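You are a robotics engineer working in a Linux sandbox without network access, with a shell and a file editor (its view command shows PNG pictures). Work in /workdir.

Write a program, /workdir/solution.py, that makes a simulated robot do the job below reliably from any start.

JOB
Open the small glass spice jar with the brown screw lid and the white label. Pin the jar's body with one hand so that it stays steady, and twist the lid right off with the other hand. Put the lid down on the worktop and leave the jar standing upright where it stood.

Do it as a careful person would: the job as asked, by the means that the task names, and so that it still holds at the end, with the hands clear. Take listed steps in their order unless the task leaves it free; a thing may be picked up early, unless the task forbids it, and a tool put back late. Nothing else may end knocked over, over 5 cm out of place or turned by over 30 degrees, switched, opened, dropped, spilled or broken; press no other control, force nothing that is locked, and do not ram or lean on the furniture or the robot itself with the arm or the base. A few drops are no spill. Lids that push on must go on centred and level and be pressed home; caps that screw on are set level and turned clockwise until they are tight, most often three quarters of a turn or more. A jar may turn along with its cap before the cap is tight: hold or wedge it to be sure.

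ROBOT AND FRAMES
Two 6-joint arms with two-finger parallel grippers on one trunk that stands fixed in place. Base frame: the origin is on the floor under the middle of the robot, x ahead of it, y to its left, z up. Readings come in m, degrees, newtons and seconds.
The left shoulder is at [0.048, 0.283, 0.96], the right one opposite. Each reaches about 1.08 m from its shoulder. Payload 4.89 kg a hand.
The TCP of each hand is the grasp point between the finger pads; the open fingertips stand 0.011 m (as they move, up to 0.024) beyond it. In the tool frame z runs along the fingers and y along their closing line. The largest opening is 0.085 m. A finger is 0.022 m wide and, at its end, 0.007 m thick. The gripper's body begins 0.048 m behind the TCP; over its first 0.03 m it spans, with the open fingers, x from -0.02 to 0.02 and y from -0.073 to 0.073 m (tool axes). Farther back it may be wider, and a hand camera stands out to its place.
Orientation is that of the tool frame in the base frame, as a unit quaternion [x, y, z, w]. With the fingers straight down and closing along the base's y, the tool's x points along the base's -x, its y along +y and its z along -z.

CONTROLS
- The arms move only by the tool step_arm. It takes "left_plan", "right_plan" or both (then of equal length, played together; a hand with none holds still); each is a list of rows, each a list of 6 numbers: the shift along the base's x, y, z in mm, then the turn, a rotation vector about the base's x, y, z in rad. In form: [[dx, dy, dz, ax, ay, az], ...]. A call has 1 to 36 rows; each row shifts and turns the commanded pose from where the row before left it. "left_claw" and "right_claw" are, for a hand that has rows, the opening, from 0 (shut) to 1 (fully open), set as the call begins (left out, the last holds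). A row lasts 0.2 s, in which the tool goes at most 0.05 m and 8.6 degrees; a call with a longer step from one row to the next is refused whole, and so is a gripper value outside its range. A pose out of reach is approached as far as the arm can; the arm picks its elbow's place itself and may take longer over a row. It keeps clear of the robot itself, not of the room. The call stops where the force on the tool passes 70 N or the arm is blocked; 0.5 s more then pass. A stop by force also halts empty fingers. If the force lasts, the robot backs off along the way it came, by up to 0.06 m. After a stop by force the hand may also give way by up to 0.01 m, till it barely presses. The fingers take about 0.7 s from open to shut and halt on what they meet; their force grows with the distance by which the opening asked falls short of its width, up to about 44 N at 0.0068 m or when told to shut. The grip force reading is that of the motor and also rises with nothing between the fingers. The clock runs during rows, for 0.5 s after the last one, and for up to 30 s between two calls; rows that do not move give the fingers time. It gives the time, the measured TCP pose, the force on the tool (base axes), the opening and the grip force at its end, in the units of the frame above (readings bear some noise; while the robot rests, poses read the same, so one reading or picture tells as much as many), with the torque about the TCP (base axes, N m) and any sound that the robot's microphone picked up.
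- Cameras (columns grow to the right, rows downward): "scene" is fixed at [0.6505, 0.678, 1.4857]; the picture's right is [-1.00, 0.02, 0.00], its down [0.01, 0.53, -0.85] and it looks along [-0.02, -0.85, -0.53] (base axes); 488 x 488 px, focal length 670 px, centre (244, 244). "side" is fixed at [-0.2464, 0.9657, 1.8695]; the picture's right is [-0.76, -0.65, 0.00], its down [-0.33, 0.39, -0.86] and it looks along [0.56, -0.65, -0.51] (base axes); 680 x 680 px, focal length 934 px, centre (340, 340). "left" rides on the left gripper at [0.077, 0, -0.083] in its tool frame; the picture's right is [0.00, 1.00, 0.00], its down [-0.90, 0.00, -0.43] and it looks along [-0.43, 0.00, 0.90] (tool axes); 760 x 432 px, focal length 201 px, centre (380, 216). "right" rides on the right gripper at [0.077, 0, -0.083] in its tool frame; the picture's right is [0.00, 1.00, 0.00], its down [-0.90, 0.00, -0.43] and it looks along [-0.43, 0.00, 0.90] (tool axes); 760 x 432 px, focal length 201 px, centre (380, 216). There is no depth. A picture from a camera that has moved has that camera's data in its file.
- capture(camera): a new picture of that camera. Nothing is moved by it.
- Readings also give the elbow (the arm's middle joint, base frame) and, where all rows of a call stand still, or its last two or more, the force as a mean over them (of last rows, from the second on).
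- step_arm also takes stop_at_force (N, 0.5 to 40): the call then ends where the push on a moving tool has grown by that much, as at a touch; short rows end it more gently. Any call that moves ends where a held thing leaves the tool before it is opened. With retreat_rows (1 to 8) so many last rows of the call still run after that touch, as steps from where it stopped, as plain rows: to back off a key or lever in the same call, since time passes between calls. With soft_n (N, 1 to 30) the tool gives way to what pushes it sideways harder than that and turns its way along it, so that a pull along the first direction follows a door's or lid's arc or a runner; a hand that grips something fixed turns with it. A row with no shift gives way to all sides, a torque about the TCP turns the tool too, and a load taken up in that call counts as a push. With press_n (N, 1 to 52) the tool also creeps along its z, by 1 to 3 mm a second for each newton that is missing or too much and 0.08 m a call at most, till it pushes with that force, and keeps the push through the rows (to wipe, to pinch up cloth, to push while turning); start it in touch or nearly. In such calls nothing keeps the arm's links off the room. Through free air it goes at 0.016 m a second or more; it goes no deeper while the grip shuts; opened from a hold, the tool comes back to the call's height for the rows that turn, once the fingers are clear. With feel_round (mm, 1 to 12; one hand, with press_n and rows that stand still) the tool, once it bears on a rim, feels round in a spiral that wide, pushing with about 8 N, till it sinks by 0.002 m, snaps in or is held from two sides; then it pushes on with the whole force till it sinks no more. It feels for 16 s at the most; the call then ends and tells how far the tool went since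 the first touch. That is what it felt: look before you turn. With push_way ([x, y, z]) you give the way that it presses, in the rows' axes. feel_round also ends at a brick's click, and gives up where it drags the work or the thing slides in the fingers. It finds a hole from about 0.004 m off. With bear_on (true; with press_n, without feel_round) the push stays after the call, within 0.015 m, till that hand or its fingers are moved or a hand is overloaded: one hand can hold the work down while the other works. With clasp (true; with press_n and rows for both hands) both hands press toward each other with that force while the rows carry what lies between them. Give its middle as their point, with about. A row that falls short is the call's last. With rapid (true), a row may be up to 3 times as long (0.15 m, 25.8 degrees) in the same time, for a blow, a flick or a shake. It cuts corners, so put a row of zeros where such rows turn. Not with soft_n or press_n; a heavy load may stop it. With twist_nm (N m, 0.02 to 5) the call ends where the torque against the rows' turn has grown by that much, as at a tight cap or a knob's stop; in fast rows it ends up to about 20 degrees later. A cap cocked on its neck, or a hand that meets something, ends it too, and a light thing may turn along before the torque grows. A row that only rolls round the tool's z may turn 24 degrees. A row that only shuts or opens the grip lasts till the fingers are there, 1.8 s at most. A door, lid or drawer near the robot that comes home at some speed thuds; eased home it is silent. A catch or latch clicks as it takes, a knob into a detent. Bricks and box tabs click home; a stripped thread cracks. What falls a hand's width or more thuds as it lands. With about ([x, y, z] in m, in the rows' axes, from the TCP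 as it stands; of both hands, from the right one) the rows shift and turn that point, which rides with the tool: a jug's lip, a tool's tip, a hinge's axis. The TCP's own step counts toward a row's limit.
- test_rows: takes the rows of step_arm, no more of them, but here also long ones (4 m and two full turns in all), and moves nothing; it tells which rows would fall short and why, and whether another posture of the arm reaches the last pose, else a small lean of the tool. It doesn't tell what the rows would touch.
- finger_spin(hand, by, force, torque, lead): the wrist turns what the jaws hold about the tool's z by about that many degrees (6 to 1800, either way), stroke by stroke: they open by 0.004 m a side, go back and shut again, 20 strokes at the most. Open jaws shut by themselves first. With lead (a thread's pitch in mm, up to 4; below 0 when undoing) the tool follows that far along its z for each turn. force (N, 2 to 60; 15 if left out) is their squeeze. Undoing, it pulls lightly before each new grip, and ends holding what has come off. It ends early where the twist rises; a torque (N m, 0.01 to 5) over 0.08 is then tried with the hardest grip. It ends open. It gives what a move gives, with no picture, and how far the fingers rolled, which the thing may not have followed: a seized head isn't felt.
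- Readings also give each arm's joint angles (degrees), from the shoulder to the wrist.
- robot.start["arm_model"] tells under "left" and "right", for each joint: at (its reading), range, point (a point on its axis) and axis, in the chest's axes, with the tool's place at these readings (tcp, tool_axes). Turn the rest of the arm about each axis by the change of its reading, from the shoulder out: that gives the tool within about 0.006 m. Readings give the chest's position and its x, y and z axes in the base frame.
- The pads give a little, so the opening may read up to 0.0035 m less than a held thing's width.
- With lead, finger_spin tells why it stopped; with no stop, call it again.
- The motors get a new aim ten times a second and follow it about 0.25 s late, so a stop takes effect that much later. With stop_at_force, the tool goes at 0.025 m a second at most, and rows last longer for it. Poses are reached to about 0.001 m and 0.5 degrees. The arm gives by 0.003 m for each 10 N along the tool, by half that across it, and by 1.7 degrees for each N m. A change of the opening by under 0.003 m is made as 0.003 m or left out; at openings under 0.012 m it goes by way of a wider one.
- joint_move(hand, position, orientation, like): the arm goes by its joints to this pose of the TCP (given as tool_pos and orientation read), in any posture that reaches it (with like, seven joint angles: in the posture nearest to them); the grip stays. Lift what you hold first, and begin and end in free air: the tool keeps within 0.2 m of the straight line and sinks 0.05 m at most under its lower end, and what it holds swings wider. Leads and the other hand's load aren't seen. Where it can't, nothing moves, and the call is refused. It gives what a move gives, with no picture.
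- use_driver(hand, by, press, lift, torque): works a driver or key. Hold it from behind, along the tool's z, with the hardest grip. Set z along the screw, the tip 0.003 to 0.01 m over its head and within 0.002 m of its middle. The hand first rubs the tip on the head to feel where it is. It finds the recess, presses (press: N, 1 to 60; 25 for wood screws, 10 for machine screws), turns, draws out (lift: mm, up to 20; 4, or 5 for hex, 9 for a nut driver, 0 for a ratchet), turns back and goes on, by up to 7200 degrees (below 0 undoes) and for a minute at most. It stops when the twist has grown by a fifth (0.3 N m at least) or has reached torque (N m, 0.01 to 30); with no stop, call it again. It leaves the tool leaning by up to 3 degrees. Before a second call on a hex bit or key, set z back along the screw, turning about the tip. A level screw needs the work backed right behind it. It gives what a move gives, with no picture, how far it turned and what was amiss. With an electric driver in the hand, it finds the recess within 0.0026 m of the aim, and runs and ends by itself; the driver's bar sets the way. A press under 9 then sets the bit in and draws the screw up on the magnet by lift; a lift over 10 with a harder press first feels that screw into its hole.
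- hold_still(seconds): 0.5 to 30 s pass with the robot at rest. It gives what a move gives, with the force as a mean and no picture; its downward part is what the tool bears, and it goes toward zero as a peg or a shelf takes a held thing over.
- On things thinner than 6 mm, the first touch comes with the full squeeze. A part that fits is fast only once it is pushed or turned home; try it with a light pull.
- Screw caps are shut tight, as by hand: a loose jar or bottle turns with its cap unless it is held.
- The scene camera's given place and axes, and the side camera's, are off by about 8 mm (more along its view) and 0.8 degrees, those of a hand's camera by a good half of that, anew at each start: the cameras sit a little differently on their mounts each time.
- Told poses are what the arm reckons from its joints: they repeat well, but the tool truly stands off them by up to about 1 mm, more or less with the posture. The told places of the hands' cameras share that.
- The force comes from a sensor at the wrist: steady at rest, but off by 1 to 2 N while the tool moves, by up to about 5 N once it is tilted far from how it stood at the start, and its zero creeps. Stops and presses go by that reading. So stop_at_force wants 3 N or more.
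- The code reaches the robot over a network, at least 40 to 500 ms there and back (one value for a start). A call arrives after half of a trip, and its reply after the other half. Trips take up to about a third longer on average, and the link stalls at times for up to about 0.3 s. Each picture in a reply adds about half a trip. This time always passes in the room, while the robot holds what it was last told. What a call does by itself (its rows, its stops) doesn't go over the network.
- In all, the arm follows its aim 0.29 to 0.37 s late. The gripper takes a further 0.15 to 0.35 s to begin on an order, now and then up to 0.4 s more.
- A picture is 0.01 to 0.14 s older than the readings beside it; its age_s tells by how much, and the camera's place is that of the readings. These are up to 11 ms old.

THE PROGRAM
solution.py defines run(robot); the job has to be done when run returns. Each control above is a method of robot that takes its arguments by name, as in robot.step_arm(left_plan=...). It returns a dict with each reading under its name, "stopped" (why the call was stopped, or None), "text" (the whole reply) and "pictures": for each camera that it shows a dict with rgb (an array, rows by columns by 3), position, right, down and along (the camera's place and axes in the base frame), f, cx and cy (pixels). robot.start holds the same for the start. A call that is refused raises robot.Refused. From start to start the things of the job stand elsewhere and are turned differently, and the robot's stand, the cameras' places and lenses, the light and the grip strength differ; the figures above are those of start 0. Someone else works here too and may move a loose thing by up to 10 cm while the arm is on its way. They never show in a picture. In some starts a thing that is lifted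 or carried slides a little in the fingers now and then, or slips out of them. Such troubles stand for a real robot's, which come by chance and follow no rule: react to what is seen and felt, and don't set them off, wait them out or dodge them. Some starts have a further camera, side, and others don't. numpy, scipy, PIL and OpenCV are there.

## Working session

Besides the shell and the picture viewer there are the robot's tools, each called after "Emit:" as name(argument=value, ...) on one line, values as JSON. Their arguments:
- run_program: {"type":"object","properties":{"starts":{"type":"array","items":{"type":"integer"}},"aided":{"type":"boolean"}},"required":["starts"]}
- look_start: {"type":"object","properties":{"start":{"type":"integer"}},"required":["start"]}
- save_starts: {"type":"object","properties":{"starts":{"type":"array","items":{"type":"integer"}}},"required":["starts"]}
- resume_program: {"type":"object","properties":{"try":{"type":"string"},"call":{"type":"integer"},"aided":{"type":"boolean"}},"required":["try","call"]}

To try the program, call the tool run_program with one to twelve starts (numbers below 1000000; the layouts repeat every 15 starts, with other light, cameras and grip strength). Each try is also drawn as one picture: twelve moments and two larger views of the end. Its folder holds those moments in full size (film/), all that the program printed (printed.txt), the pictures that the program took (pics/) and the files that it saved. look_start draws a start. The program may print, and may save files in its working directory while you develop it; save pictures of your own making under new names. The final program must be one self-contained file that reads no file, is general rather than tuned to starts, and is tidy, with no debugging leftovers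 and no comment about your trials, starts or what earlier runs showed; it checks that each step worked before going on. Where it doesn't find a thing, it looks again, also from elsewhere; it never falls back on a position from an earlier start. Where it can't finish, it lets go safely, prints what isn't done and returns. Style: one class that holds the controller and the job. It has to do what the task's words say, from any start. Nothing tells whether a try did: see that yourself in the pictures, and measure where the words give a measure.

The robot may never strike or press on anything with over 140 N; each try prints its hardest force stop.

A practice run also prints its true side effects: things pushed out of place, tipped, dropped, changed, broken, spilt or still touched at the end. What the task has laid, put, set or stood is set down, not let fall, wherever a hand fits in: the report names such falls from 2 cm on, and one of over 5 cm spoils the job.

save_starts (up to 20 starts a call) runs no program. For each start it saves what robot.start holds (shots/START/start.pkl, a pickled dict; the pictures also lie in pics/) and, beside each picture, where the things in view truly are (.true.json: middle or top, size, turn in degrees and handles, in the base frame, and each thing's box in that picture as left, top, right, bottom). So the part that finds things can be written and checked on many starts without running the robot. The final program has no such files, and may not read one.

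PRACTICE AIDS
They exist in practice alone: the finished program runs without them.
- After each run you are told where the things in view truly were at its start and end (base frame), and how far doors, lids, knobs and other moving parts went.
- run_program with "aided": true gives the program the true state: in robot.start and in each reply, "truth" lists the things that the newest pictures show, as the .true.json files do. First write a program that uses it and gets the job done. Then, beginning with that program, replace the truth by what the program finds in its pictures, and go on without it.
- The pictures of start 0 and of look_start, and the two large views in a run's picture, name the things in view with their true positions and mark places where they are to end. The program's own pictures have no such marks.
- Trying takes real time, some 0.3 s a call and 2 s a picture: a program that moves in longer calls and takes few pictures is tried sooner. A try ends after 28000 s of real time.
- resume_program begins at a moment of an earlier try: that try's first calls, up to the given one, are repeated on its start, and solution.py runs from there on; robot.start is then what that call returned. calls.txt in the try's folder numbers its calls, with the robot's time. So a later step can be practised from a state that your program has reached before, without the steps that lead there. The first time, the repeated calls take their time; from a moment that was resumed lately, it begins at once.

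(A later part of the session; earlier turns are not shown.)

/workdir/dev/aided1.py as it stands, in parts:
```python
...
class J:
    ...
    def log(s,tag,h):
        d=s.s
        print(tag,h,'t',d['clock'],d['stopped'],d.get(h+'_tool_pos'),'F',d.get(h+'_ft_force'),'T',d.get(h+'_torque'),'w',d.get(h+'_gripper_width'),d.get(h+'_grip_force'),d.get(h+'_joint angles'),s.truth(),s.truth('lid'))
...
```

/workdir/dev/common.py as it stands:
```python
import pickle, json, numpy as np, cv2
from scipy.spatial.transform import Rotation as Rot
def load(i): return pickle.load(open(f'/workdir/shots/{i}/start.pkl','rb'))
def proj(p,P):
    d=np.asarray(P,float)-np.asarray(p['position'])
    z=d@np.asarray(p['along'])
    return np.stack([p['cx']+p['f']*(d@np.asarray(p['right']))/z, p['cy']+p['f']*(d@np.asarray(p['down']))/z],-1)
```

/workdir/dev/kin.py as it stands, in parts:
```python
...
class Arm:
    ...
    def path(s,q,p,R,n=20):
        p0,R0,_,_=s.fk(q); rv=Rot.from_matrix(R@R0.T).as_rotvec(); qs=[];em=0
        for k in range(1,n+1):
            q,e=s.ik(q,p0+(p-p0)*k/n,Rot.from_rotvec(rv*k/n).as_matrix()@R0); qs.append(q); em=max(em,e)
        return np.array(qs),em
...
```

View /workdir/dev/v.jpg

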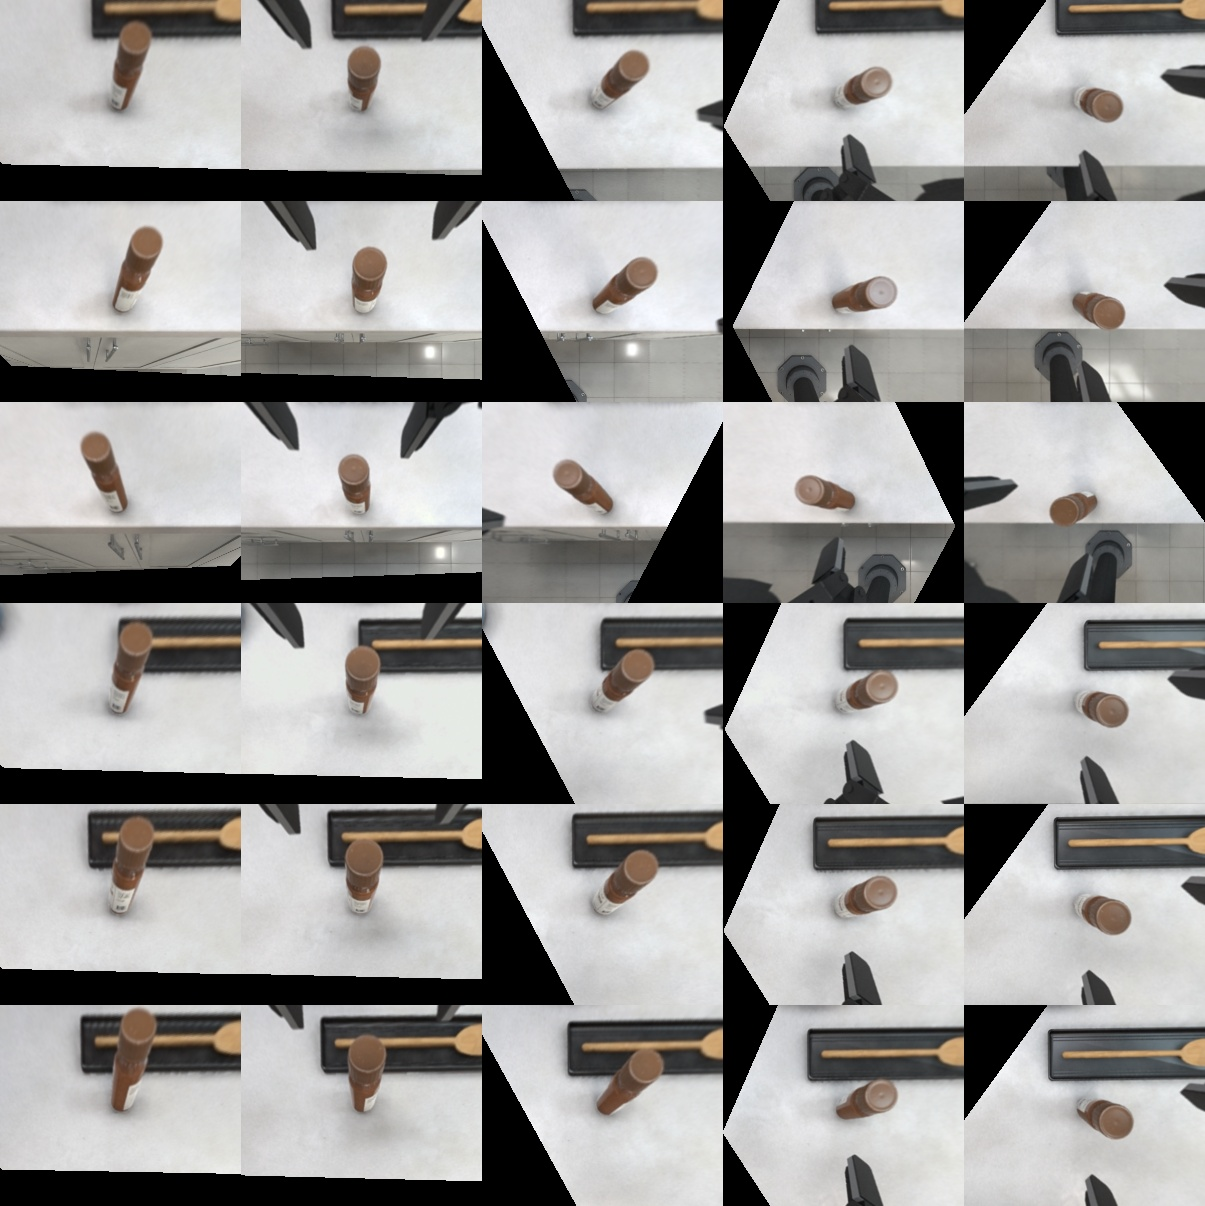

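```bash
cd /workdir; cat > solution.py <<'EOF'
"""Open the spice jar: one hand pins it, the other twists the lid off and puts it down.

Lengths are in metres and angles in degrees, in the base frame, unless stated otherwise.
"""

from itertools import combinations

import cv2
import numpy as np
from scipy import ndimage
from scipy.optimize import least_squares
from scipy.spatial.transform import Rotation

UP = np.array([0.0, 0.0, 1.0])
STILL = [0.0] * 6

# The jar and its lid; a band is the range of heights over which a thing looks brown.
JAR_RADIUS, JAR_HEIGHT = 0.0215, 0.103
LID_RADIUS, LID_HEIGHT, LID_BEVEL = 0.0195, 0.018, 0.0012
CLOSED_JAR_BAND, OPEN_JAR_BAND, LOOSE_LID_BAND = (0.058, 0.103), (0.056, 0.074), (0.0, 0.018)

# The robot. Sideways values hold for the left hand twisting and are mirrored for the right.
SIDES = {"left": 1, "right": -1}
SHOULDER, REACH = (0.06, 0.42, 0.0), 0.85  # circle that a hand pointing straight down covers
RESTING_PLACE, HOLDER_WAITING_PLACE = (0.42, 0.30, 1.2), (0.48, -0.20, 1.2)
CAMERA_UP_POSTURE = [0, 0, 0, 100, 0, -50, -20]
FINGERTIP = 0.023  # from the tool point to the fingertips while they hold the lid

# Looking. A viewpoint is the hand's heading, its lean and its distance from the target.
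SEARCH_MIDDLE, SEARCH_EXTENT = np.array([0.75, 0.0, 0.90]), (0.27, 0.45)
SURVEY_PLACES = ((0.55, 0.15, 1.25), (0.62, 0.35, 1.25))
VIEWPOINTS = ((180, 35, 0.13), (180, 10, 0.05), (115, 25, 0.10), (50, 35, 0.08))
WATCHPOINT = (50, 10, 0.05)
MIN_MATCH, MIN_OUTLINE, MAX_MISFIT = 0.5, 0.45, 35.0

# Handling.
HOLDER_HEADING, HOLDER_PITCH, HOLDER_HEIGHT = 50, 18, 0.047
HOLDER_STANDOFF, HOLDER_RISE = 0.14, 0.11
LID_GRIP = FINGERTIP - LID_HEIGHT + 0.0005  # tool point above the top of the lid
LOOSE_CLAW, STROKE, MAX_STROKES = 0.62, 60, 16
TOUCH, BUMP = 4.0, 8.0  # newtons
COMPLIANCE = 0.2  # millimetres that the two arms give sideways for each newton


def unit(vectors):
    return vectors / np.linalg.norm(vectors, axis=-1, keepdims=True)


def flat(vectors):
    return vectors * np.array([1.0, 1.0, 0.0])


def ramp(value, zero, one):
    return np.clip((value - zero) / (one - zero), 0.0, 1.0)


def mirrored(place, side):
    return np.array(place) * [1, side, 1]


def grid(middle, extent, pitch):
    """A level grid of points that reaches `extent` from its middle along x and y."""
    xs, ys = (np.arange(-half, half + pitch / 2, pitch) for half in extent)
    return middle + np.stack(np.meshgrid(xs, ys, [0.0], indexing="ij"), axis=-1)[:, :, 0]


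def tool_axes(heading, pitch):
    """Tool pitched down from a level heading, camera on top; at 90 the camera leads."""
    heading, pitch = np.radians([heading, pitch])
    ahead = np.array([np.cos(heading), np.sin(heading), 0.0])
    x = ahead * np.sin(pitch) + UP * np.cos(pitch)
    z = ahead * np.cos(pitch) - UP * np.sin(pitch)
    return np.column_stack([x, np.cross(z, x), z])


class JarOpener:
    """Controller and job. The `holder` hand pins the jar, the `turner` hand takes the lid."""

    def __init__(self, robot):
        self.robot = robot
        self.state = robot.start
        self.turner = self.holder = None
        self.side = 0
        self.mount = np.zeros(6)  # shift and turn of the turner's camera on its mount
        self.top = None  # middle of the lid's top on the closed jar
        self.spot = None  # where on the worktop the lid is to go
        self.drawn_in = np.zeros(3)  # how far the jar was slid to get it within reach
        self.carrying = False
        self.undone = ["jar pinned", "lid twisted off", "lid put down", "jar left standing"]

    @property
    def foot(self):
        return self.top - JAR_HEIGHT * UP

    @property
    def holder_axes(self):
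        return tool_axes(HOLDER_HEADING * self.side, HOLDER_PITCH)

    @staticmethod
    def require(condition, complaint):
        if not condition:
            raise RuntimeError(complaint)

    # ----- Moving -----

    def position(self, hand):
        return np.array(self.state[f"{hand}_tool_pos"])

    def force(self, hand):
        return np.array(self.state[f"{hand}_ft_force"])

    def grips(self, hand, radius):
        return abs(self.state[f"{hand}_gripper_width"] - 2 * radius) < 0.006

    def from_shoulder(self, points):
        return flat(points - mirrored(SHOULDER, self.side))

    def step(self, hand, rows, claw=None, **options):
        """Play rows on one hand and tell whether they ran to their end."""
        options[f"{hand}_plan"] = np.array(rows, dtype=float).tolist()
        if claw is not None:
            options[f"{hand}_claw"] = claw
        self.state = self.robot.step_arm(**options)
        return self.state["stopped"] is None

    def move(self, hand, position, axes=None, pace=0.04, **options):
        """Go straight to a pose, `pace` a row, and tell whether the tool got there."""
        shift, turn = position - self.position(hand), np.zeros(3)
        if axes is not None:
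            now = Rotation.from_quat(self.state[f"{hand}_orientation"])
            turn = (Rotation.from_matrix(axes) * now.inv()).as_rotvec()
        count = max(np.linalg.norm(shift) / pace, np.degrees(np.linalg.norm(turn)) / 8)
        count = int(np.clip(np.ceil(count), 2, 34))
        rows = [np.r_[1000 * shift, turn] / count] * count + [STILL] * 2
        unstopped = self.step(hand, rows, **options)
        return unstopped and np.linalg.norm(self.position(hand) - position) < 0.004

    def rise(self, hand, height):
        """Go straight up to a height, unless the tool is above it already."""
        position = self.position(hand)
        if position[2] < height:
            self.move(hand, flat(position) + height * UP)

    def swing(self, hand, position, axes, posture):
        """Go by the joints to a pose, in the posture nearest to the one given."""
        self.state = self.robot.joint_move(
            hand=hand,
            position=position.tolist(),
            orientation=Rotation.from_matrix(axes).as_quat().tolist(),
            like=list(posture),
        )
        self.require(self.state["stopped"] is None, f"the {hand} arm was stopped on its way")

    def rest(self):
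        """Bring both hands back, pointing down, and drop their roles."""
        down = tool_axes(180, 90)
        if self.holder:
            place = mirrored(RESTING_PLACE, -self.side)
            self.swing(self.holder, place, down, self.robot.start[f"{self.holder}_joint angles"])
        self.turner = self.holder = None
        self.side = 0
        for hand, side in SIDES.items():
            arrived = self.move(hand, mirrored(RESTING_PLACE, side), down, claw=1.0)
            self.require(arrived, f"the {hand} hand did not get to its resting place")

    def take_roles(self):
        """Let the hand on the jar's side be the turner, and make the other ready to pin."""
        side = 1 if self.top[1] >= 0 else -1
        if side != self.side:
            self.rest()
            self.side = side
            self.turner, self.holder = ("left", "right")[::side]
            place = mirrored(HOLDER_WAITING_PLACE, side)
            self.swing(self.holder, place, self.holder_axes, CAMERA_UP_POSTURE)

    def hover(self, target, heading, lean, distance):
        """Point the turner at a target from above, leaning towards its shoulder."""
        hinge = np.cross(unit(self.from_shoulder(target)), UP)
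        leaning = Rotation.from_rotvec(np.radians(lean) * hinge).as_matrix()
        axes = leaning @ tool_axes(heading * self.side, 90)
        self.move(self.turner, target - distance * axes[:, 2], axes, claw=1.0)

    # ----- Seeing -----

    @staticmethod
    def make_view(picture, mount=np.zeros(6)):
        """A white-balanced picture with its camera and a map of what is as brown as the lid."""
        image = cv2.GaussianBlur(picture["rgb"].astype(np.float32), (0, 0), 0.7) + 4.0
        pixels = image[::4, ::4].reshape(-1, 3)
        pixels = pixels[pixels.max(axis=1) <= max(253, pixels.max(axis=1).min())]
        level = pixels.mean(axis=1)
        light = level >= np.median(level)
        image /= np.median(pixels[light] / level[light, None], axis=0)
        red, green, blue = cv2.split(image)
        warmth = (red - blue) / (red + green + blue)
        hue = (red - green) / np.maximum(red - blue, 1.0)
        axes = np.column_stack([picture["right"], picture["down"], picture["along"]])
        return {
            "image": image / np.percentile(level, 85),
            "brown": ramp(warmth, 0.03, 0.09) * ramp(hue, 0.48, 0.54) * ramp(hue, 0.90, 0.78),
            "position": picture["position"] + axes @ mount[:3],
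            "axes": axes @ Rotation.from_rotvec(mount[3:]).as_matrix(),
            "f": picture["f"],
            "centre": np.array([picture["cx"], picture["cy"]]) - 0.5,
        }

    def look(self, camera):
        picture = self.robot.capture(camera=camera)["pictures"][camera]
        return self.make_view(picture, self.mount if camera == self.turner else np.zeros(6))

    @staticmethod
    def project(view, points):
        local = (points - view["position"]) @ view["axes"]
        return view["centre"] + view["f"] * local[..., :2] / np.maximum(local[..., 2:], 1e-6)

    @classmethod
    def sample(cls, layer, pixels):
        if layer.ndim == 3:
            return np.stack([cls.sample(channel, pixels) for channel in cv2.split(layer)], axis=-1)
        return ndimage.map_coordinates(layer, [pixels[..., 1], pixels[..., 0]], order=1)

    def match(self, view, feet, band):
        """Score, up to 1, how well a brown cylinder standing on each foot fits the view."""
        middle = feet + UP * np.mean(band)
        ray = unit(middle - view["position"])
        across = unit(np.cross(ray, UP) + 1e-9)
        upward = np.cross(across, ray)
        angles = np.radians(np.arange(0, 360, 30))
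        cos, sin = np.cos(angles), np.sin(angles)
        walls = (band[1] - band[0]) / 2 * upward[..., 2:] * np.clip(2 * sin, -1, 1)
        heights = walls - LID_RADIUS * ray[..., 2:] * sin

        def ring(scale, margin):
            sideways = ((LID_RADIUS * scale + margin) * cos)[:, None] * across[..., None, :]
            lengthways = (heights * scale + margin * sin)[..., None] * upward[..., None, :]
            points = middle[..., None, :] + sideways + lengthways
            return self.sample(view["brown"], self.project(view, points))

        inside = (ring(0.4, 0.0) + 2 * ring(1.0, -0.004)).mean(axis=-1) / 3
        outside = ring(1.0, 0.006)
        if band[0] > 0:  # the jar's body goes on below the band
            outside = outside[..., sin > -0.1]
        return inside - outside.mean(axis=-1)

    @staticmethod
    def best_of(points, scores, least):
        """The point with the highest score, or None where no score reaches `least`."""
        return points.reshape(-1, 3)[np.argmax(scores)] if scores.max() >= least else None

    def lid_edges(self, view, top, offsets):
        """The lid's expected outline, and the edges found at pixel offsets across it."""
        radius = LID_RADIUS - LID_BEVEL
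        toward = view["position"] - top
        tangent = np.arccos(radius / max(np.hypot(*toward[:2]), radius))
        rim = np.linspace(tangent, 2 * np.pi - tangent, 31)
        wall = np.linspace(0.003, 0.6 * LID_HEIGHT, 6)
        angles = np.arctan2(toward[1], toward[0]) + np.pad(rim, len(wall), mode="edge")
        drops = LID_BEVEL + np.r_[wall[::-1], np.zeros_like(rim), wall]
        radial = np.column_stack([np.cos(angles), np.sin(angles), np.zeros_like(angles)])
        points = top + radius * radial - drops[:, None] * UP
        outward = unit(np.cross(np.cross(UP, radial), points - view["position"]))
        outward *= np.sign(np.sum(outward * (radial + UP), axis=1, keepdims=True))
        points += LID_BEVEL * outward
        pixels = self.project(view, points)
        normals = unit(np.gradient(pixels, axis=0)[:, ::-1] * [1, -1] + 1e-9)
        away = self.project(view, points + 0.001 * outward) - pixels
        normals *= np.sign(np.sum(normals * away, axis=1, keepdims=True))

        def profile(layer, shift):
            places = pixels[:, None] + (offsets + shift)[:, None] * normals[:, None]
            return self.sample(view[layer], places)

        contrast = np.linalg.norm(profile("image", 1.0) - profile("image", -1.0), axis=-1)
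        colours = (0.25 + 0.75 * profile("brown", -2.5)) * (1.0 - 0.8 * profile("brown", 3.5))
        return points, pixels, normals, contrast, colours * contrast / (contrast + 0.1)

    def align_lid(self, view, top, span):
        """Shift and scale the lid's outline, by up to `span` pixels, onto the most edges."""
        offsets = np.arange(-2 * span, 2 * span, 0.25)
        _, pixels, normals, _, likeness = self.lid_edges(view, top, offsets)
        centre = self.project(view, top)
        shifts, growths = np.linspace(-span, span, 25), np.linspace(-0.12, 0.12, 9)
        options = np.stack(np.meshgrid(shifts, shifts, growths), axis=-1).reshape(-1, 3)
        moved = options @ np.column_stack([normals, np.sum((pixels - centre) * normals, axis=1)]).T
        columns = np.clip(np.rint((moved - offsets[0]) / 0.25).astype(int), 0, len(offsets) - 1)
        votes = np.sqrt(likeness)[np.arange(len(pixels)), columns].sum(axis=1)
        best = options[np.argmax(votes)]
        depth = (top - view["position"]) @ view["axes"][:, 2] / (1 + best[2])
        ray = np.r_[(centre + best[:2] - view["centre"]) / view["f"], 1.0]
        return view["position"] + depth * view["axes"] @ ray

    def refine_lid(self, view, top):
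        """Fit the outline to the nearest edges; gives the top and the share of it that fits."""
        offsets = np.arange(-1.75, 1.8, 0.125)
        points, pixels, normals, contrast, likeness = self.lid_edges(view, top, offsets)
        strongest = np.argmax(contrast, axis=1)
        weights = ramp(likeness[np.arange(len(pixels)), strongest], 0.03, 0.15)
        edges = pixels + offsets[strongest, None] * normals

        def gaps(shift):
            return np.sum((self.project(view, points + shift) - edges) * normals, axis=1)

        fit = least_squares(
            lambda shift: np.r_[weights * gaps(shift), shift / 0.05],
            np.zeros(3), loss="cauchy", f_scale=0.4, x_scale=0.001,
        )
        return top + fit.x, np.mean(weights * (np.abs(gaps(fit.x)) < 0.7))

    def fit_lid(self, view, guesses):
        """The middle of the lid's top near one of the guesses, or None without a clear outline."""
        fits = []
        for top in guesses:
            top = self.align_lid(view, self.align_lid(view, top, 12.0), 3.0)
            fits.append(self.refine_lid(view, self.refine_lid(view, top)[0]))
        top, quality = max(fits, key=lambda fit: fit[1])
        return top if quality >= MIN_OUTLINE else None

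    def sight_jar(self, view):
        """The top of the closed jar, at or around its last known place, or None."""
        feet = grid(self.foot, (0.15, 0.15), 0.003)
        foot = self.best_of(feet, self.match(view, feet, CLOSED_JAR_BAND), MIN_MATCH)
        if foot is None:
            return None
        near = [self.top] if np.linalg.norm(foot - self.foot) < 0.025 else []
        return self.fit_lid(view, [foot + JAR_HEIGHT * UP] + near)

    @staticmethod
    def triangulate(sightings):
        """The lid's top, the camera's mounting error and the misfit that they leave."""
        def errors(unknowns):
            top, shift, turn = unknowns.reshape(3, 3)
            terms = [shift / [0.004, 0.004, 0.007], turn / np.radians(0.4)]
            turning = Rotation.from_rotvec(turn).as_matrix()
            for view, sighted in sightings:
                seen = (sighted - view["position"]) @ view["axes"]
                model = ((top - view["position"]) @ view["axes"] - shift) @ turning
                terms.append((model[:2] * seen[2] / model[2] - seen[:2]) / 0.0004)
                terms.append([(model[2] / seen[2] - 1) / 0.02])
            return np.concatenate(terms)

        fit = least_squares(errors, np.r_[sightings[-1][1], np.zeros(6)], x_scale=0.001)
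        return fit.x[:3], fit.x[3:], 2 * fit.cost

    def free_spot(self, view):
        """Bare worktop beside the jar, on the turner's side and clear of things and edges."""
        pitch = 0.002
        points = grid(self.foot, (0.25, 0.25), pitch)
        shade = np.log(self.sample(view["image"], self.project(view, points)).mean(axis=-1) + 0.02)
        regions, _ = ndimage.label(ndimage.gaussian_gradient_magnitude(shade, 1.5) < 0.02)
        offsets = (points - self.foot) * [1, self.side, 1]
        beside = regions[np.linalg.norm(offsets - [0.0, 0.04, 0.0], axis=-1) < 0.03]
        worktop = regions == 1 + np.argmax(np.bincount(beside, minlength=2)[1:])
        clearance = pitch * ndimage.distance_transform_edt(np.pad(worktop, 1))[1:-1, 1:-1]
        allowed = (offsets[..., 1] > np.abs(offsets[..., 0])) & (clearance > 0.03)
        allowed &= np.linalg.norm(offsets, axis=-1) > 0.115
        allowed &= np.linalg.norm(self.from_shoulder(points), axis=-1) < REACH
        detour = np.linalg.norm(offsets - [0.0, 0.12, 0.0], axis=-1)
        merit = np.minimum(clearance, 0.07) - 0.4 * detour
        return self.best_of(points, np.where(allowed, merit, -np.inf), -1.0)

    def sight_loose_lid(self, view, middle, extent):
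        """The foot of the lid where it lies within `extent` of a point, or None."""
        feet = grid(middle, (extent, extent), 0.004)
        rays = unit(feet + LID_HEIGHT / 2 * UP - view["position"])
        jar = self.foot + np.linspace(0.0, JAR_HEIGHT, 8)[:, None] * UP - view["position"]
        passing = np.linalg.norm(np.cross(rays[..., None, :], jar), axis=-1).min(axis=-1)
        scores = self.match(view, feet, LOOSE_LID_BAND) * (passing > 1.5 * JAR_RADIUS)
        return self.best_of(feet, scores, MIN_MATCH)

    # ----- Finding and pinning the jar -----

    def spot_jar(self, views):
        """Place the jar roughly from distant views, and tell whether they show it."""
        feet = grid(SEARCH_MIDDLE, SEARCH_EXTENT, 0.006)
        scores = [ramp(self.match(view, feet, CLOSED_JAR_BAND), 0.4, 0.8) for view in views]
        agreed = sum(ndimage.maximum_filter(score, 11) for score in scores)
        foot = self.best_of(feet, ndimage.gaussian_filter(agreed, 3) + 0.1 * sum(scores), 0.4)
        if foot is not None:
            self.top = foot + JAR_HEIGHT * UP
        return foot is not None

    def search_jar(self):
        """Survey the worktop with both hands' cameras and the fixed ones."""
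        self.rest()
        views = [self.look(name) for name in self.robot.start["pictures"] if name not in SIDES]
        for hand, side in SIDES.items():
            for place in SURVEY_PLACES:
                self.move(hand, mirrored(place, side))
                views.append(self.look(hand))
            self.move(hand, mirrored(RESTING_PLACE, side))
        self.require(self.spot_jar(views), "the jar is nowhere to be seen")

    def measure_jar(self, variation):
        """Measure the lid from all round, which also calibrates the turner's camera."""
        self.mount = np.zeros(6)
        sightings = []
        viewpoints = [(heading - variation, lean, away) for heading, lean, away in VIEWPOINTS]
        for viewpoint in viewpoints + [WATCHPOINT]:
            self.hover(self.top, *viewpoint)
            view = self.look(self.turner)
            top = self.sight_jar(view)
            if top is not None:
                self.top = top
                sightings.append((view, top))
            elif not sightings:
                return False
        for count in range(len(sightings), 3, -1):
            fits = [self.triangulate(chosen) for chosen in combinations(sightings, count)]
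            top, mount, misfit = min(fits, key=lambda fit: fit[2])
            if misfit < MAX_MISFIT:
                self.top, self.mount = top, mount
                return True
        return False

    def jar_in_place(self):
        """Look whether the jar still stands where it was measured; if not, note its new place."""
        view = self.look(self.turner)
        top = self.sight_jar(view)
        if top is None:
            return False
        ray = top - view["position"]
        top = top + ray * (self.top[2] - top[2]) / ray[2]
        if np.linalg.norm(top - self.top) < 0.005:
            return True
        self.top = top
        return False

    def pin_jar(self):
        """Come at the jar's body from the side, watching the jar, then grip it and bear down."""
        forward = unit(flat(self.holder_axes[:, 2]))
        grip = self.foot + HOLDER_HEIGHT * UP - 0.006 * forward
        standoff = grip - HOLDER_STANDOFF * forward
        if not (self.move(self.holder, standoff + HOLDER_RISE * UP) and self.jar_in_place()):
            return False
        for gap in (HOLDER_STANDOFF, 0.085, 0.04, 0.0):
            arrived = self.move(self.holder, grip - gap * forward, stop_at_force=BUMP)
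            if not (arrived and self.jar_in_place()):
                return False
        self.step(self.holder, [STILL], claw=0.0)
        self.step(self.holder, [[0, 0, -0.8, 0, 0, 0], STILL, STILL])
        return self.grips(self.holder, JAR_RADIUS) and self.jar_in_place()

    def withdraw_holder(self):
        """Open the holder, back it out level and take it up to its waiting place."""
        self.step(self.holder, [[0, 0, 0.8, 0, 0, 0], STILL])
        self.step(self.holder, [STILL], claw=1.0)
        position = self.position(self.holder)
        if position[2] < self.top[2]:
            self.move(self.holder, position - 0.08 * unit(flat(self.holder_axes[:, 2])))
            self.rise(self.holder, self.foot[2] + HOLDER_HEIGHT + HOLDER_RISE)
        self.move(self.holder, mirrored(HOLDER_WAITING_PLACE, self.side))

    def slide_jar(self, shift):
        """Slide the pinned jar over the worktop."""
        start = self.position(self.holder)
        arrived = self.move(self.holder, start + shift, pace=0.004, stop_at_force=BUMP)
        done = flat(self.position(self.holder) - start)
        self.top, self.drawn_in = self.top + done, self.drawn_in + done
        self.require(arrived and self.grips(self.holder, JAR_RADIUS), "the jar would not slide")

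    def secure_jar(self):
        """Find the jar and pin it, within the turner's reach."""
        views = [self.make_view(picture) for picture in self.robot.start["pictures"].values()]
        found = self.spot_jar(views)
        for variation in (0, 0, 15, -15, 25):
            if not found:
                self.search_jar()
            self.take_roles()
            found = self.measure_jar(variation)
            if found and self.pin_jar():
                break
            self.withdraw_holder()
        else:
            raise RuntimeError("the holder could not get hold of the jar")
        outward = self.from_shoulder(self.top)
        if np.linalg.norm(outward) > REACH:
            self.slide_jar((REACH - 0.005) * unit(outward) - outward)
            self.hover(self.top, *WATCHPOINT)
            self.require(self.jar_in_place(), "the jar did not follow the holder")

    # ----- The lid -----

    def choose_spot(self):
        """Look for a place for the lid, from higher up if the first look shows none."""
        self.spot = self.free_spot(self.look(self.turner))
        if self.spot is None:
            self.hover(self.top, 80, 25, 0.12)
            self.spot = self.free_spot(self.look(self.turner))
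        self.require(self.spot is not None, "there is no free place for the lid")

    def grip_lid(self):
        """Shut the turner on the lid and give way to what pushes it off the lid's axis."""
        before = self.force(self.turner)
        self.step(self.turner, [STILL], claw=0.0)
        self.require(self.grips(self.turner, LID_RADIUS), "the fingers missed the lid")
        push = flat(self.force(self.turner) - before)
        if np.linalg.norm(push) > 2.0:
            self.step(self.turner, [np.r_[np.clip(COMPLIANCE * push, -2, 2), 0, 0, 0], STILL])

    def lid_comes_away(self):
        """Pull lightly on the gripped lid; if it follows, lift it clear of the neck."""
        start = self.position(self.turner)
        self.step(self.turner, [[0, 0, 2, 0, 0, 0]] + [STILL] * 3)
        if self.position(self.turner)[2] - start[2] < 0.0013:
            self.step(self.turner, [[0, 0, -2, 0, 0, 0]])
            return False
        clear = self.move(self.turner, start + 0.028 * UP, pace=0.005, stop_at_force=BUMP)
        if clear or not self.grips(self.turner, LID_RADIUS):
            return True
        self.move(self.turner, start, pace=0.002, stop_at_force=BUMP)
        return False

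    def unscrew(self, top):
        """Twist the lid anticlockwise, stroke by stroke, until it comes off the pinned jar."""
        axes = tool_axes(HOLDER_HEADING * self.side - STROKE / 2, 90)
        grip = top + LID_GRIP * UP
        self.require(self.move(self.turner, grip + 0.027 * UP, axes), "the lid is out of reach")
        arrived = self.move(self.turner, grip, pace=0.005, claw=LOOSE_CLAW, stop_at_force=BUMP)
        self.require(arrived, "the fingers did not get round the lid")
        turn = [[0, 0, 0.16, 0, 0, np.radians(STROKE / 4)]] * 4  # rises with the thread
        back = [[0, 0, 0, 0, 0, -np.radians(STROKE / 3)]] * 3
        for _ in range(MAX_STROKES):
            self.grip_lid()
            self.require(self.step(self.turner, turn + [STILL] * 2), "the twist was blocked")
            self.require(self.grips(self.holder, JAR_RADIUS), "the holder lost the jar")
            if self.lid_comes_away():
                return
            self.step(self.turner, [STILL], claw=LOOSE_CLAW)
            self.require(self.step(self.turner, back + [STILL]), "the wrist could not turn back")
        raise RuntimeError("the lid does not come off")

    def beside_jar(self, point, pitch=90):
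        """Tool axes for working at a point near the jar, with the camera away from the jar."""
        away = point - self.foot
        return tool_axes(np.degrees(np.arctan2(away[1], away[0])), pitch)

    def put_down_lid(self):
        """Carry the lid to its spot and lower it until it touches; False if it is lost."""
        self.carrying = True
        resting = self.spot + (LID_HEIGHT + LID_GRIP) * UP
        above = flat(resting) + self.position(self.turner)[2] * UP
        for place in (above, resting + LID_HEIGHT * UP):
            if self.grips(self.turner, LID_RADIUS):
                arrived = self.move(self.turner, place, self.beside_jar(self.spot))
                self.require(arrived or not self.grips(self.turner, LID_RADIUS), "the way is blocked")
        if self.grips(self.turner, LID_RADIUS):
            untouched = self.move(self.turner, resting - 0.01 * UP, pace=0.002, stop_at_force=TOUCH)
            self.require(not untouched, "there is no worktop under the lid")
        held = self.grips(self.turner, LID_RADIUS)
        self.step(self.turner, [STILL], claw=0.7)
        self.carrying = False
        self.rise(self.turner, self.top[2] + 0.06)
        return held

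    def remove_lid(self):
        """Twist the lid off and put it down, taking it anew if it stays behind on the jar."""
        top = self.top
        for _ in range(3):
            self.unscrew(top)
            if self.put_down_lid():
                return True
            self.hover(self.top, *WATCHPOINT)
            top = self.sight_jar(self.look(self.turner))
            if top is None or not -0.01 < top[2] - self.top[2] < 0.03:
                return False
        raise RuntimeError("the lid keeps slipping back onto the jar")

    def find_lid(self):
        """The foot of the loose lid, looked for at its spot first and then all around."""
        for heading, distance, extent in ((90, 0.15, 0.03), (90, 0.2, 0.3), (170, 0.2, 0.4)):
            self.hover(self.spot, heading, 20, distance)
            foot = self.sight_loose_lid(self.look(self.turner), self.spot, extent)
            if foot is not None:
                return foot
        raise RuntimeError("the lid is nowhere to be seen")

    def pick_up_lid(self, foot):
        """Take up a lid that lies loose, and tell whether the fingers have it."""
        self.hover(foot, 90, 20, 0.15)
        view = self.look(self.turner)
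        foot = self.sight_loose_lid(view, foot, 0.04)
        top = None if foot is None else self.fit_lid(view, [foot + LID_HEIGHT * UP])
        if top is None:
            return False
        axes = self.beside_jar(top)
        grip = flat(top) + (self.foot[2] + FINGERTIP + 0.002) * UP
        if self.move(self.turner, grip + 0.11 * UP, axes, claw=0.75):
            self.move(self.turner, grip, pace=0.005, stop_at_force=TOUCH)
            self.step(self.turner, [STILL], claw=0.0)
            self.rise(self.turner, grip[2] + 0.03)
        return self.grips(self.turner, LID_RADIUS)

    def settle_lid(self, set_down):
        """See that the lid lies on its spot, fetching it there if it slipped from the fingers."""
        for _ in range(4):
            foot = self.find_lid()
            if set_down and np.linalg.norm(foot - self.spot) < 0.03:
                return
            set_down = self.pick_up_lid(foot) and self.put_down_lid()
        raise RuntimeError("the lid could not be brought to its place")

    # ----- The job -----

    def release_jar(self):
        """Leave the jar where it stood and take the holder away."""
        if self.drawn_in.any():
            self.slide_jar(-self.drawn_in)
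            self.drawn_in = np.zeros(3)
        self.withdraw_holder()

    def check_jar(self):
        """See that the jar stands upright in its place."""
        feet = grid(self.foot, (0.012, 0.012), 0.003)
        for heading in (90, 150):
            self.hover(self.top, heading, 30, 0.12)
            if self.match(self.look(self.turner), feet, OPEN_JAR_BAND).max() >= MIN_MATCH:
                return
        raise RuntimeError("the jar is not seen standing in its place")

    def let_go(self):
        """Give up safely: lower a lid that is in the air, open both hands and move them away."""
        if self.carrying:
            low = flat(self.position(self.turner)) + (self.foot[2] + LID_HEIGHT) * UP
            self.move(self.turner, low, pace=0.004, stop_at_force=TOUCH)
        self.step(self.turner, [STILL], claw=0.7)
        self.rise(self.turner, self.top[2] + 0.08)
        self.release_jar()

    def do_job(self):
        self.secure_jar()
        self.undone.remove("jar pinned")
        self.choose_spot()
        set_down = self.remove_lid()
        self.undone.remove("lid twisted off")
        self.release_jar()
        self.settle_lid(set_down)
        self.undone.remove("lid put down")
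        self.check_jar()
        self.undone.remove("jar left standing")

    def run(self):
        try:
            self.do_job()
            print("Done: the lid lies on the worktop and the open jar stands in its place.")
        except (RuntimeError, self.robot.Refused) as trouble:
            print(f"Stopped, as {trouble}. Not done: {', '.join(self.undone)}.")
            try:
                if self.turner:
                    self.let_go()
            except (RuntimeError, self.robot.Refused) as trouble:
                print(f"The hands could not be cleared, as {trouble}.")


def run(robot):
    JarOpener(robot).run()
EOF
cat > dev/t_sol.py <<'EOF'
import sys,time; sys.path.insert(0,'dev'); sys.path.insert(0,'.')
from common import *
import solution as S
from solution import *
np.set_printoptions(precision=3,suppress=True,linewidth=200)
class R: pass
errs=[];t0=time.time()
for i in range(60):
    r=R(); r.start=load(i); j=JarOpener(r)
    jar=np.array(json.load(open(f'shots/{i}/pics/000_left.true.json'))['things'][0]['centre'])
    V={c:j.make_view(p) for c,p in r.start['pictures'].items()}
    e=[]
    for cams in (('scene','side','left','right'),('scene','left','right')):
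        ok=j.spot_jar([V[c] for c in cams]); e.append(np.hypot(*(j.top-jar)[:2]) if ok else 9)
    errs.append(e)
print(np.percentile(errs,[50,90,100],axis=0),time.time()-t0)
for st in (1,2,3,4,5,6,7,8,9,10,13,14):
    s=pickle.load(open(f'runs/004_start{st}/shots.pkl','rb'))
    true=np.array([t for t in s[0]['truth'] if t['name']=='spice jar'][0]['centre'])+[0,0,0.053]
    j.side=1 if true[1]>=0 else -1; j.top=true+[0.02,-0.02,-0.01]; sg=[]
    for x in s[:5]:
        v=j.make_view(x['pic']); t=j.sight_jar(v)
        if t is not None: j.top=t; sg.append((v,t))
    top,mount,chi=j.triangulate(sg); j.top=top
    v=j.make_view(s[8]['pic'],mount); spot=j.free_spot(v)
    v=j.make_view(s[11]['pic'],mount); sp=j.foot+[0,0.12*j.side,0]; lid=j.sight_loose_lid(v,sp,0.03)
    print(st,len(sg),(top-true)*1000,round(chi,1),'spot',spot-j.foot,'lid',None if lid is None else lid-sp)
EOF
python3 dev/t_sol.py
```

```text
[[0.009 0.01 ]
 [0.015 0.022]
 [0.028 0.041]] 130.0886423587799
1 5 [1.27  1.049 1.147] 4.8 spot [0.   0.12 0.  ] lid [-0.002 -0.002  0.   ]
2 5 [ 0.763 -0.954 -0.906] 6.0 spot [0.014 0.116 0.   ] lid [ 0.002 -0.002  0.   ]
3 5 [-0.9   -0.627 -1.041] 3.4 spot [0.014 0.116 0.   ] lid [-0.002 -0.002  0.   ]
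4 5 [-0.264 -0.155 -1.224] 12.7 spot [ 0.024 -0.114  0.   ] lid [-0.002  0.002  0.   ]
5 5 [-0.491  0.018  1.445] 5.9 spot [0.   0.12 0.  ] lid [0.002 0.002 0.   ]
6 5 [0.868 0.975 0.438] 3.4 spot [-0.008  0.116  0.   ] lid [-0.002  0.002  0.   ]
7 5 [-0.689 -0.965 -1.222] 6.1 spot [-0.006  0.116  0.   ] lid [0.002 0.002 0.   ]
8 5 [ 1.168 -0.596  0.477] 3.6 spot [0.   0.12 0.  ] lid [-0.002 -0.006  0.   ]
9 5 [-1.02  -0.012  0.168] 4.9 spot [0.   0.12 0.  ] lid [0.002 0.002 0.   ]
10 5 [ 0.484  1.018 -0.429] 7.2 spot [0.    0.118 0.   ] lid [-0.002  0.002  0.   ]
13 5 [-0.229  1.427  0.409] 5.7 spot [0.   0.12 0.  ] lid [-0.002 -0.002  0.   ]
14 5 [-0.092 -1.147  0.631] 16.3 spot [-0.004  0.124  0.   ] lid [0.002 0.002 0.   ]
```

Emit:
run_program(starts=[104,109])

```text
start 104: the program ran to its end; ended at 123 s after 73 calls; force stops 0; side effects: none; picture: runs/007_start104/film.png
truly, at the start (base frame, m): spice jar middle [0.835, 0.104, 0.96], turned 45.0 degrees; lid middle [0.835, 0.104, 1.004], turned 45.0 degrees
truly, at the end (base frame, m): spice jar middle [0.834, 0.105, 0.96], turned 45.0 degrees; lid middle [0.827, 0.229, 0.919], turned -4.0 degrees; spoon rest middle [0.937, 0.015, 0.917], turned -89.0 degrees; wooden spoon middle [0.937, 0.005, 0.922], turned -89.0 degrees; mixing bowl middle [1.161, 0.18, 0.966], turned -90.0 degrees; cheese bowl middle [1.0, 0.46, 0.946], turned -90.0 degrees; ramekin middle [0.98, -0.225, 0.939], turned -90.0 degrees
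Done: the lid lies on the worktop and the open jar stands in its place.

start 109: the program ran to its end; ended at 131 s after 72 calls; force stops 0; side effects: none; picture: runs/007_start109/film.png
truly, at the start (base frame, m): spice jar middle [0.617, -0.048, 0.96], turned 173.0 degrees; lid middle [0.617, -0.048, 1.004], turned 173.0 degrees
truly, at the end (base frame, m): spice jar middle [0.617, -0.048, 0.96], turned 174.0 degrees; lid middle [0.637, -0.161, 0.919], turned 52.0 degrees; wooden spoon middle [0.886, -0.095, 0.922], turned -89.0 degrees; spoon rest middle [0.886, -0.085, 0.917], turned -89.0 degrees
truly, parts that move: right pan cupboard door turns from 0 (shut) to 108 (open) degrees: 0 at the start, 0 to 0 on the way, 0 at the end
Done: the lid lies on the worktop and the open jar stands in its place.
```

View /workdir/runs/007_start104/film.png

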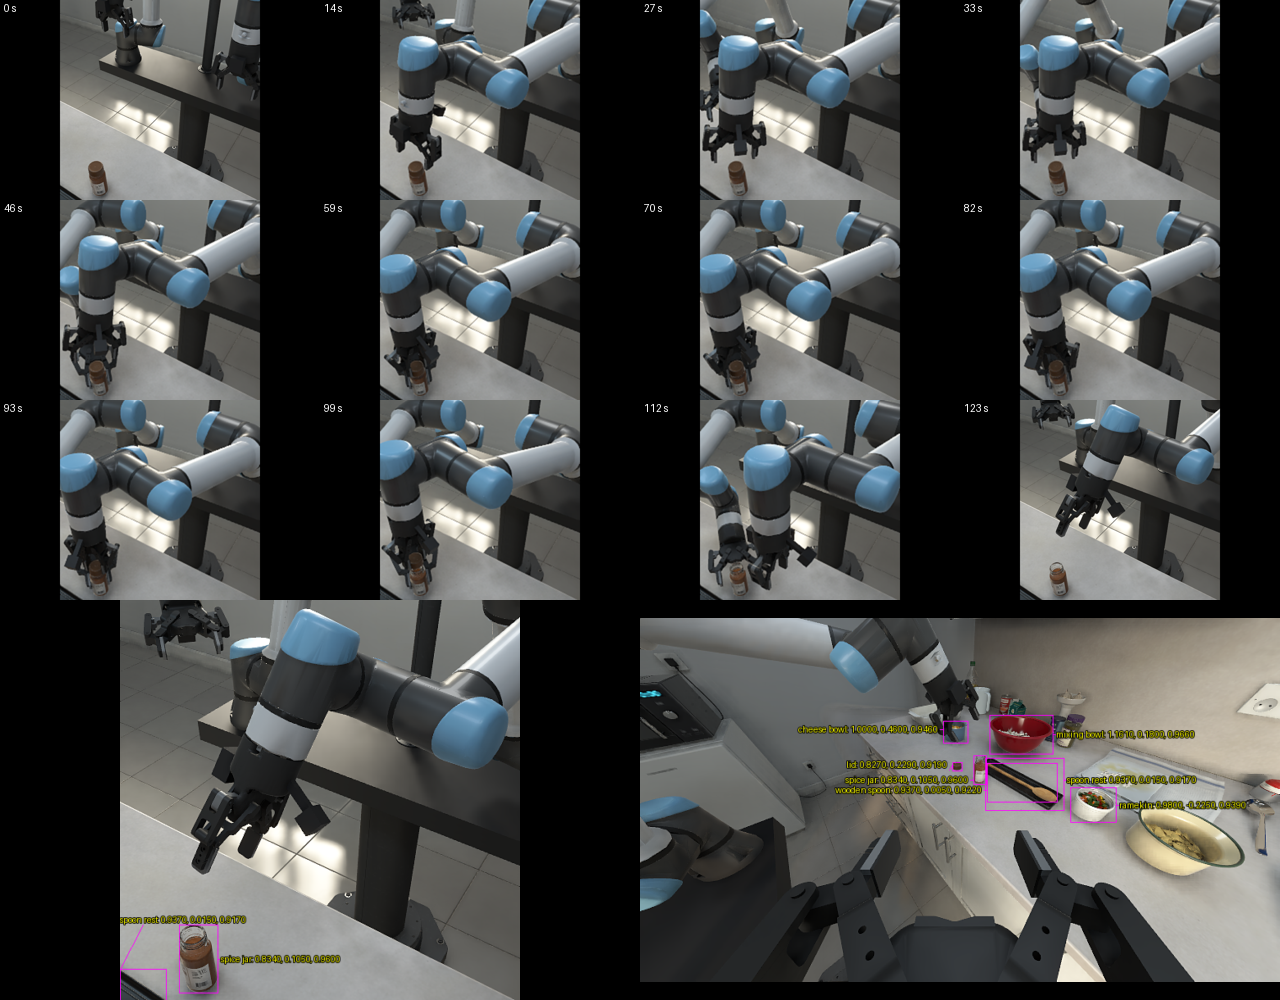

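```bash
cd /workdir; ls runs/007_start104 runs/007_start104/pics | head -60 | tr '\n' ' '; cut -c1-170 runs/007_start104/calls.txt | sed -n '1,6p;24,42p'
```

```text
runs/007_start104: calls.txt film film.png pics printed.txt solution.py  runs/007_start104/pics: 000_left.json 000_left.png 000_right.json 000_right.png 000_scene.json 000_scene.png 000_side.json 000_side.png 006_left.json 006_left.png 009_left.json 009_left.png 011_left.json 011_left.png 014_left.json 014_left.png 016_left.json 016_left.png 019_left.json 019_left.png 022_left.json 022_left.png 024_left.json 024_left.png 027_left.json 027_left.png 029_left.json 029_left.png 033_left.json 033_left.png 034_left.json 034_left.png 090_left.json 090_left.png 092_left.json 092_left.png 1 2.8 s step_arm
2 4.9 s step_arm
3 8.1 s joint_move
4 11.2 s step_arm
5 11.2 s capture
6 13.6 s step_arm
24 46.1 s step_arm
25 47.4 s step_arm
26 47.5 s capture
27 48.0 s capture
28 50.1 s step_arm
29 52.4 s step_arm
30 54.3 s step_arm
31 55.4 s step_arm
32 57.3 s step_arm
33 58.8 s step_arm
34 59.7 s step_arm
35 61.0 s step_arm
36 62.5 s step_arm
37 64.6 s step_arm
38 66.5 s step_arm
39 68.0 s step_arm
40 68.8 s step_arm
41 70.1 s step_arm
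42 71.6 s step_arm
```

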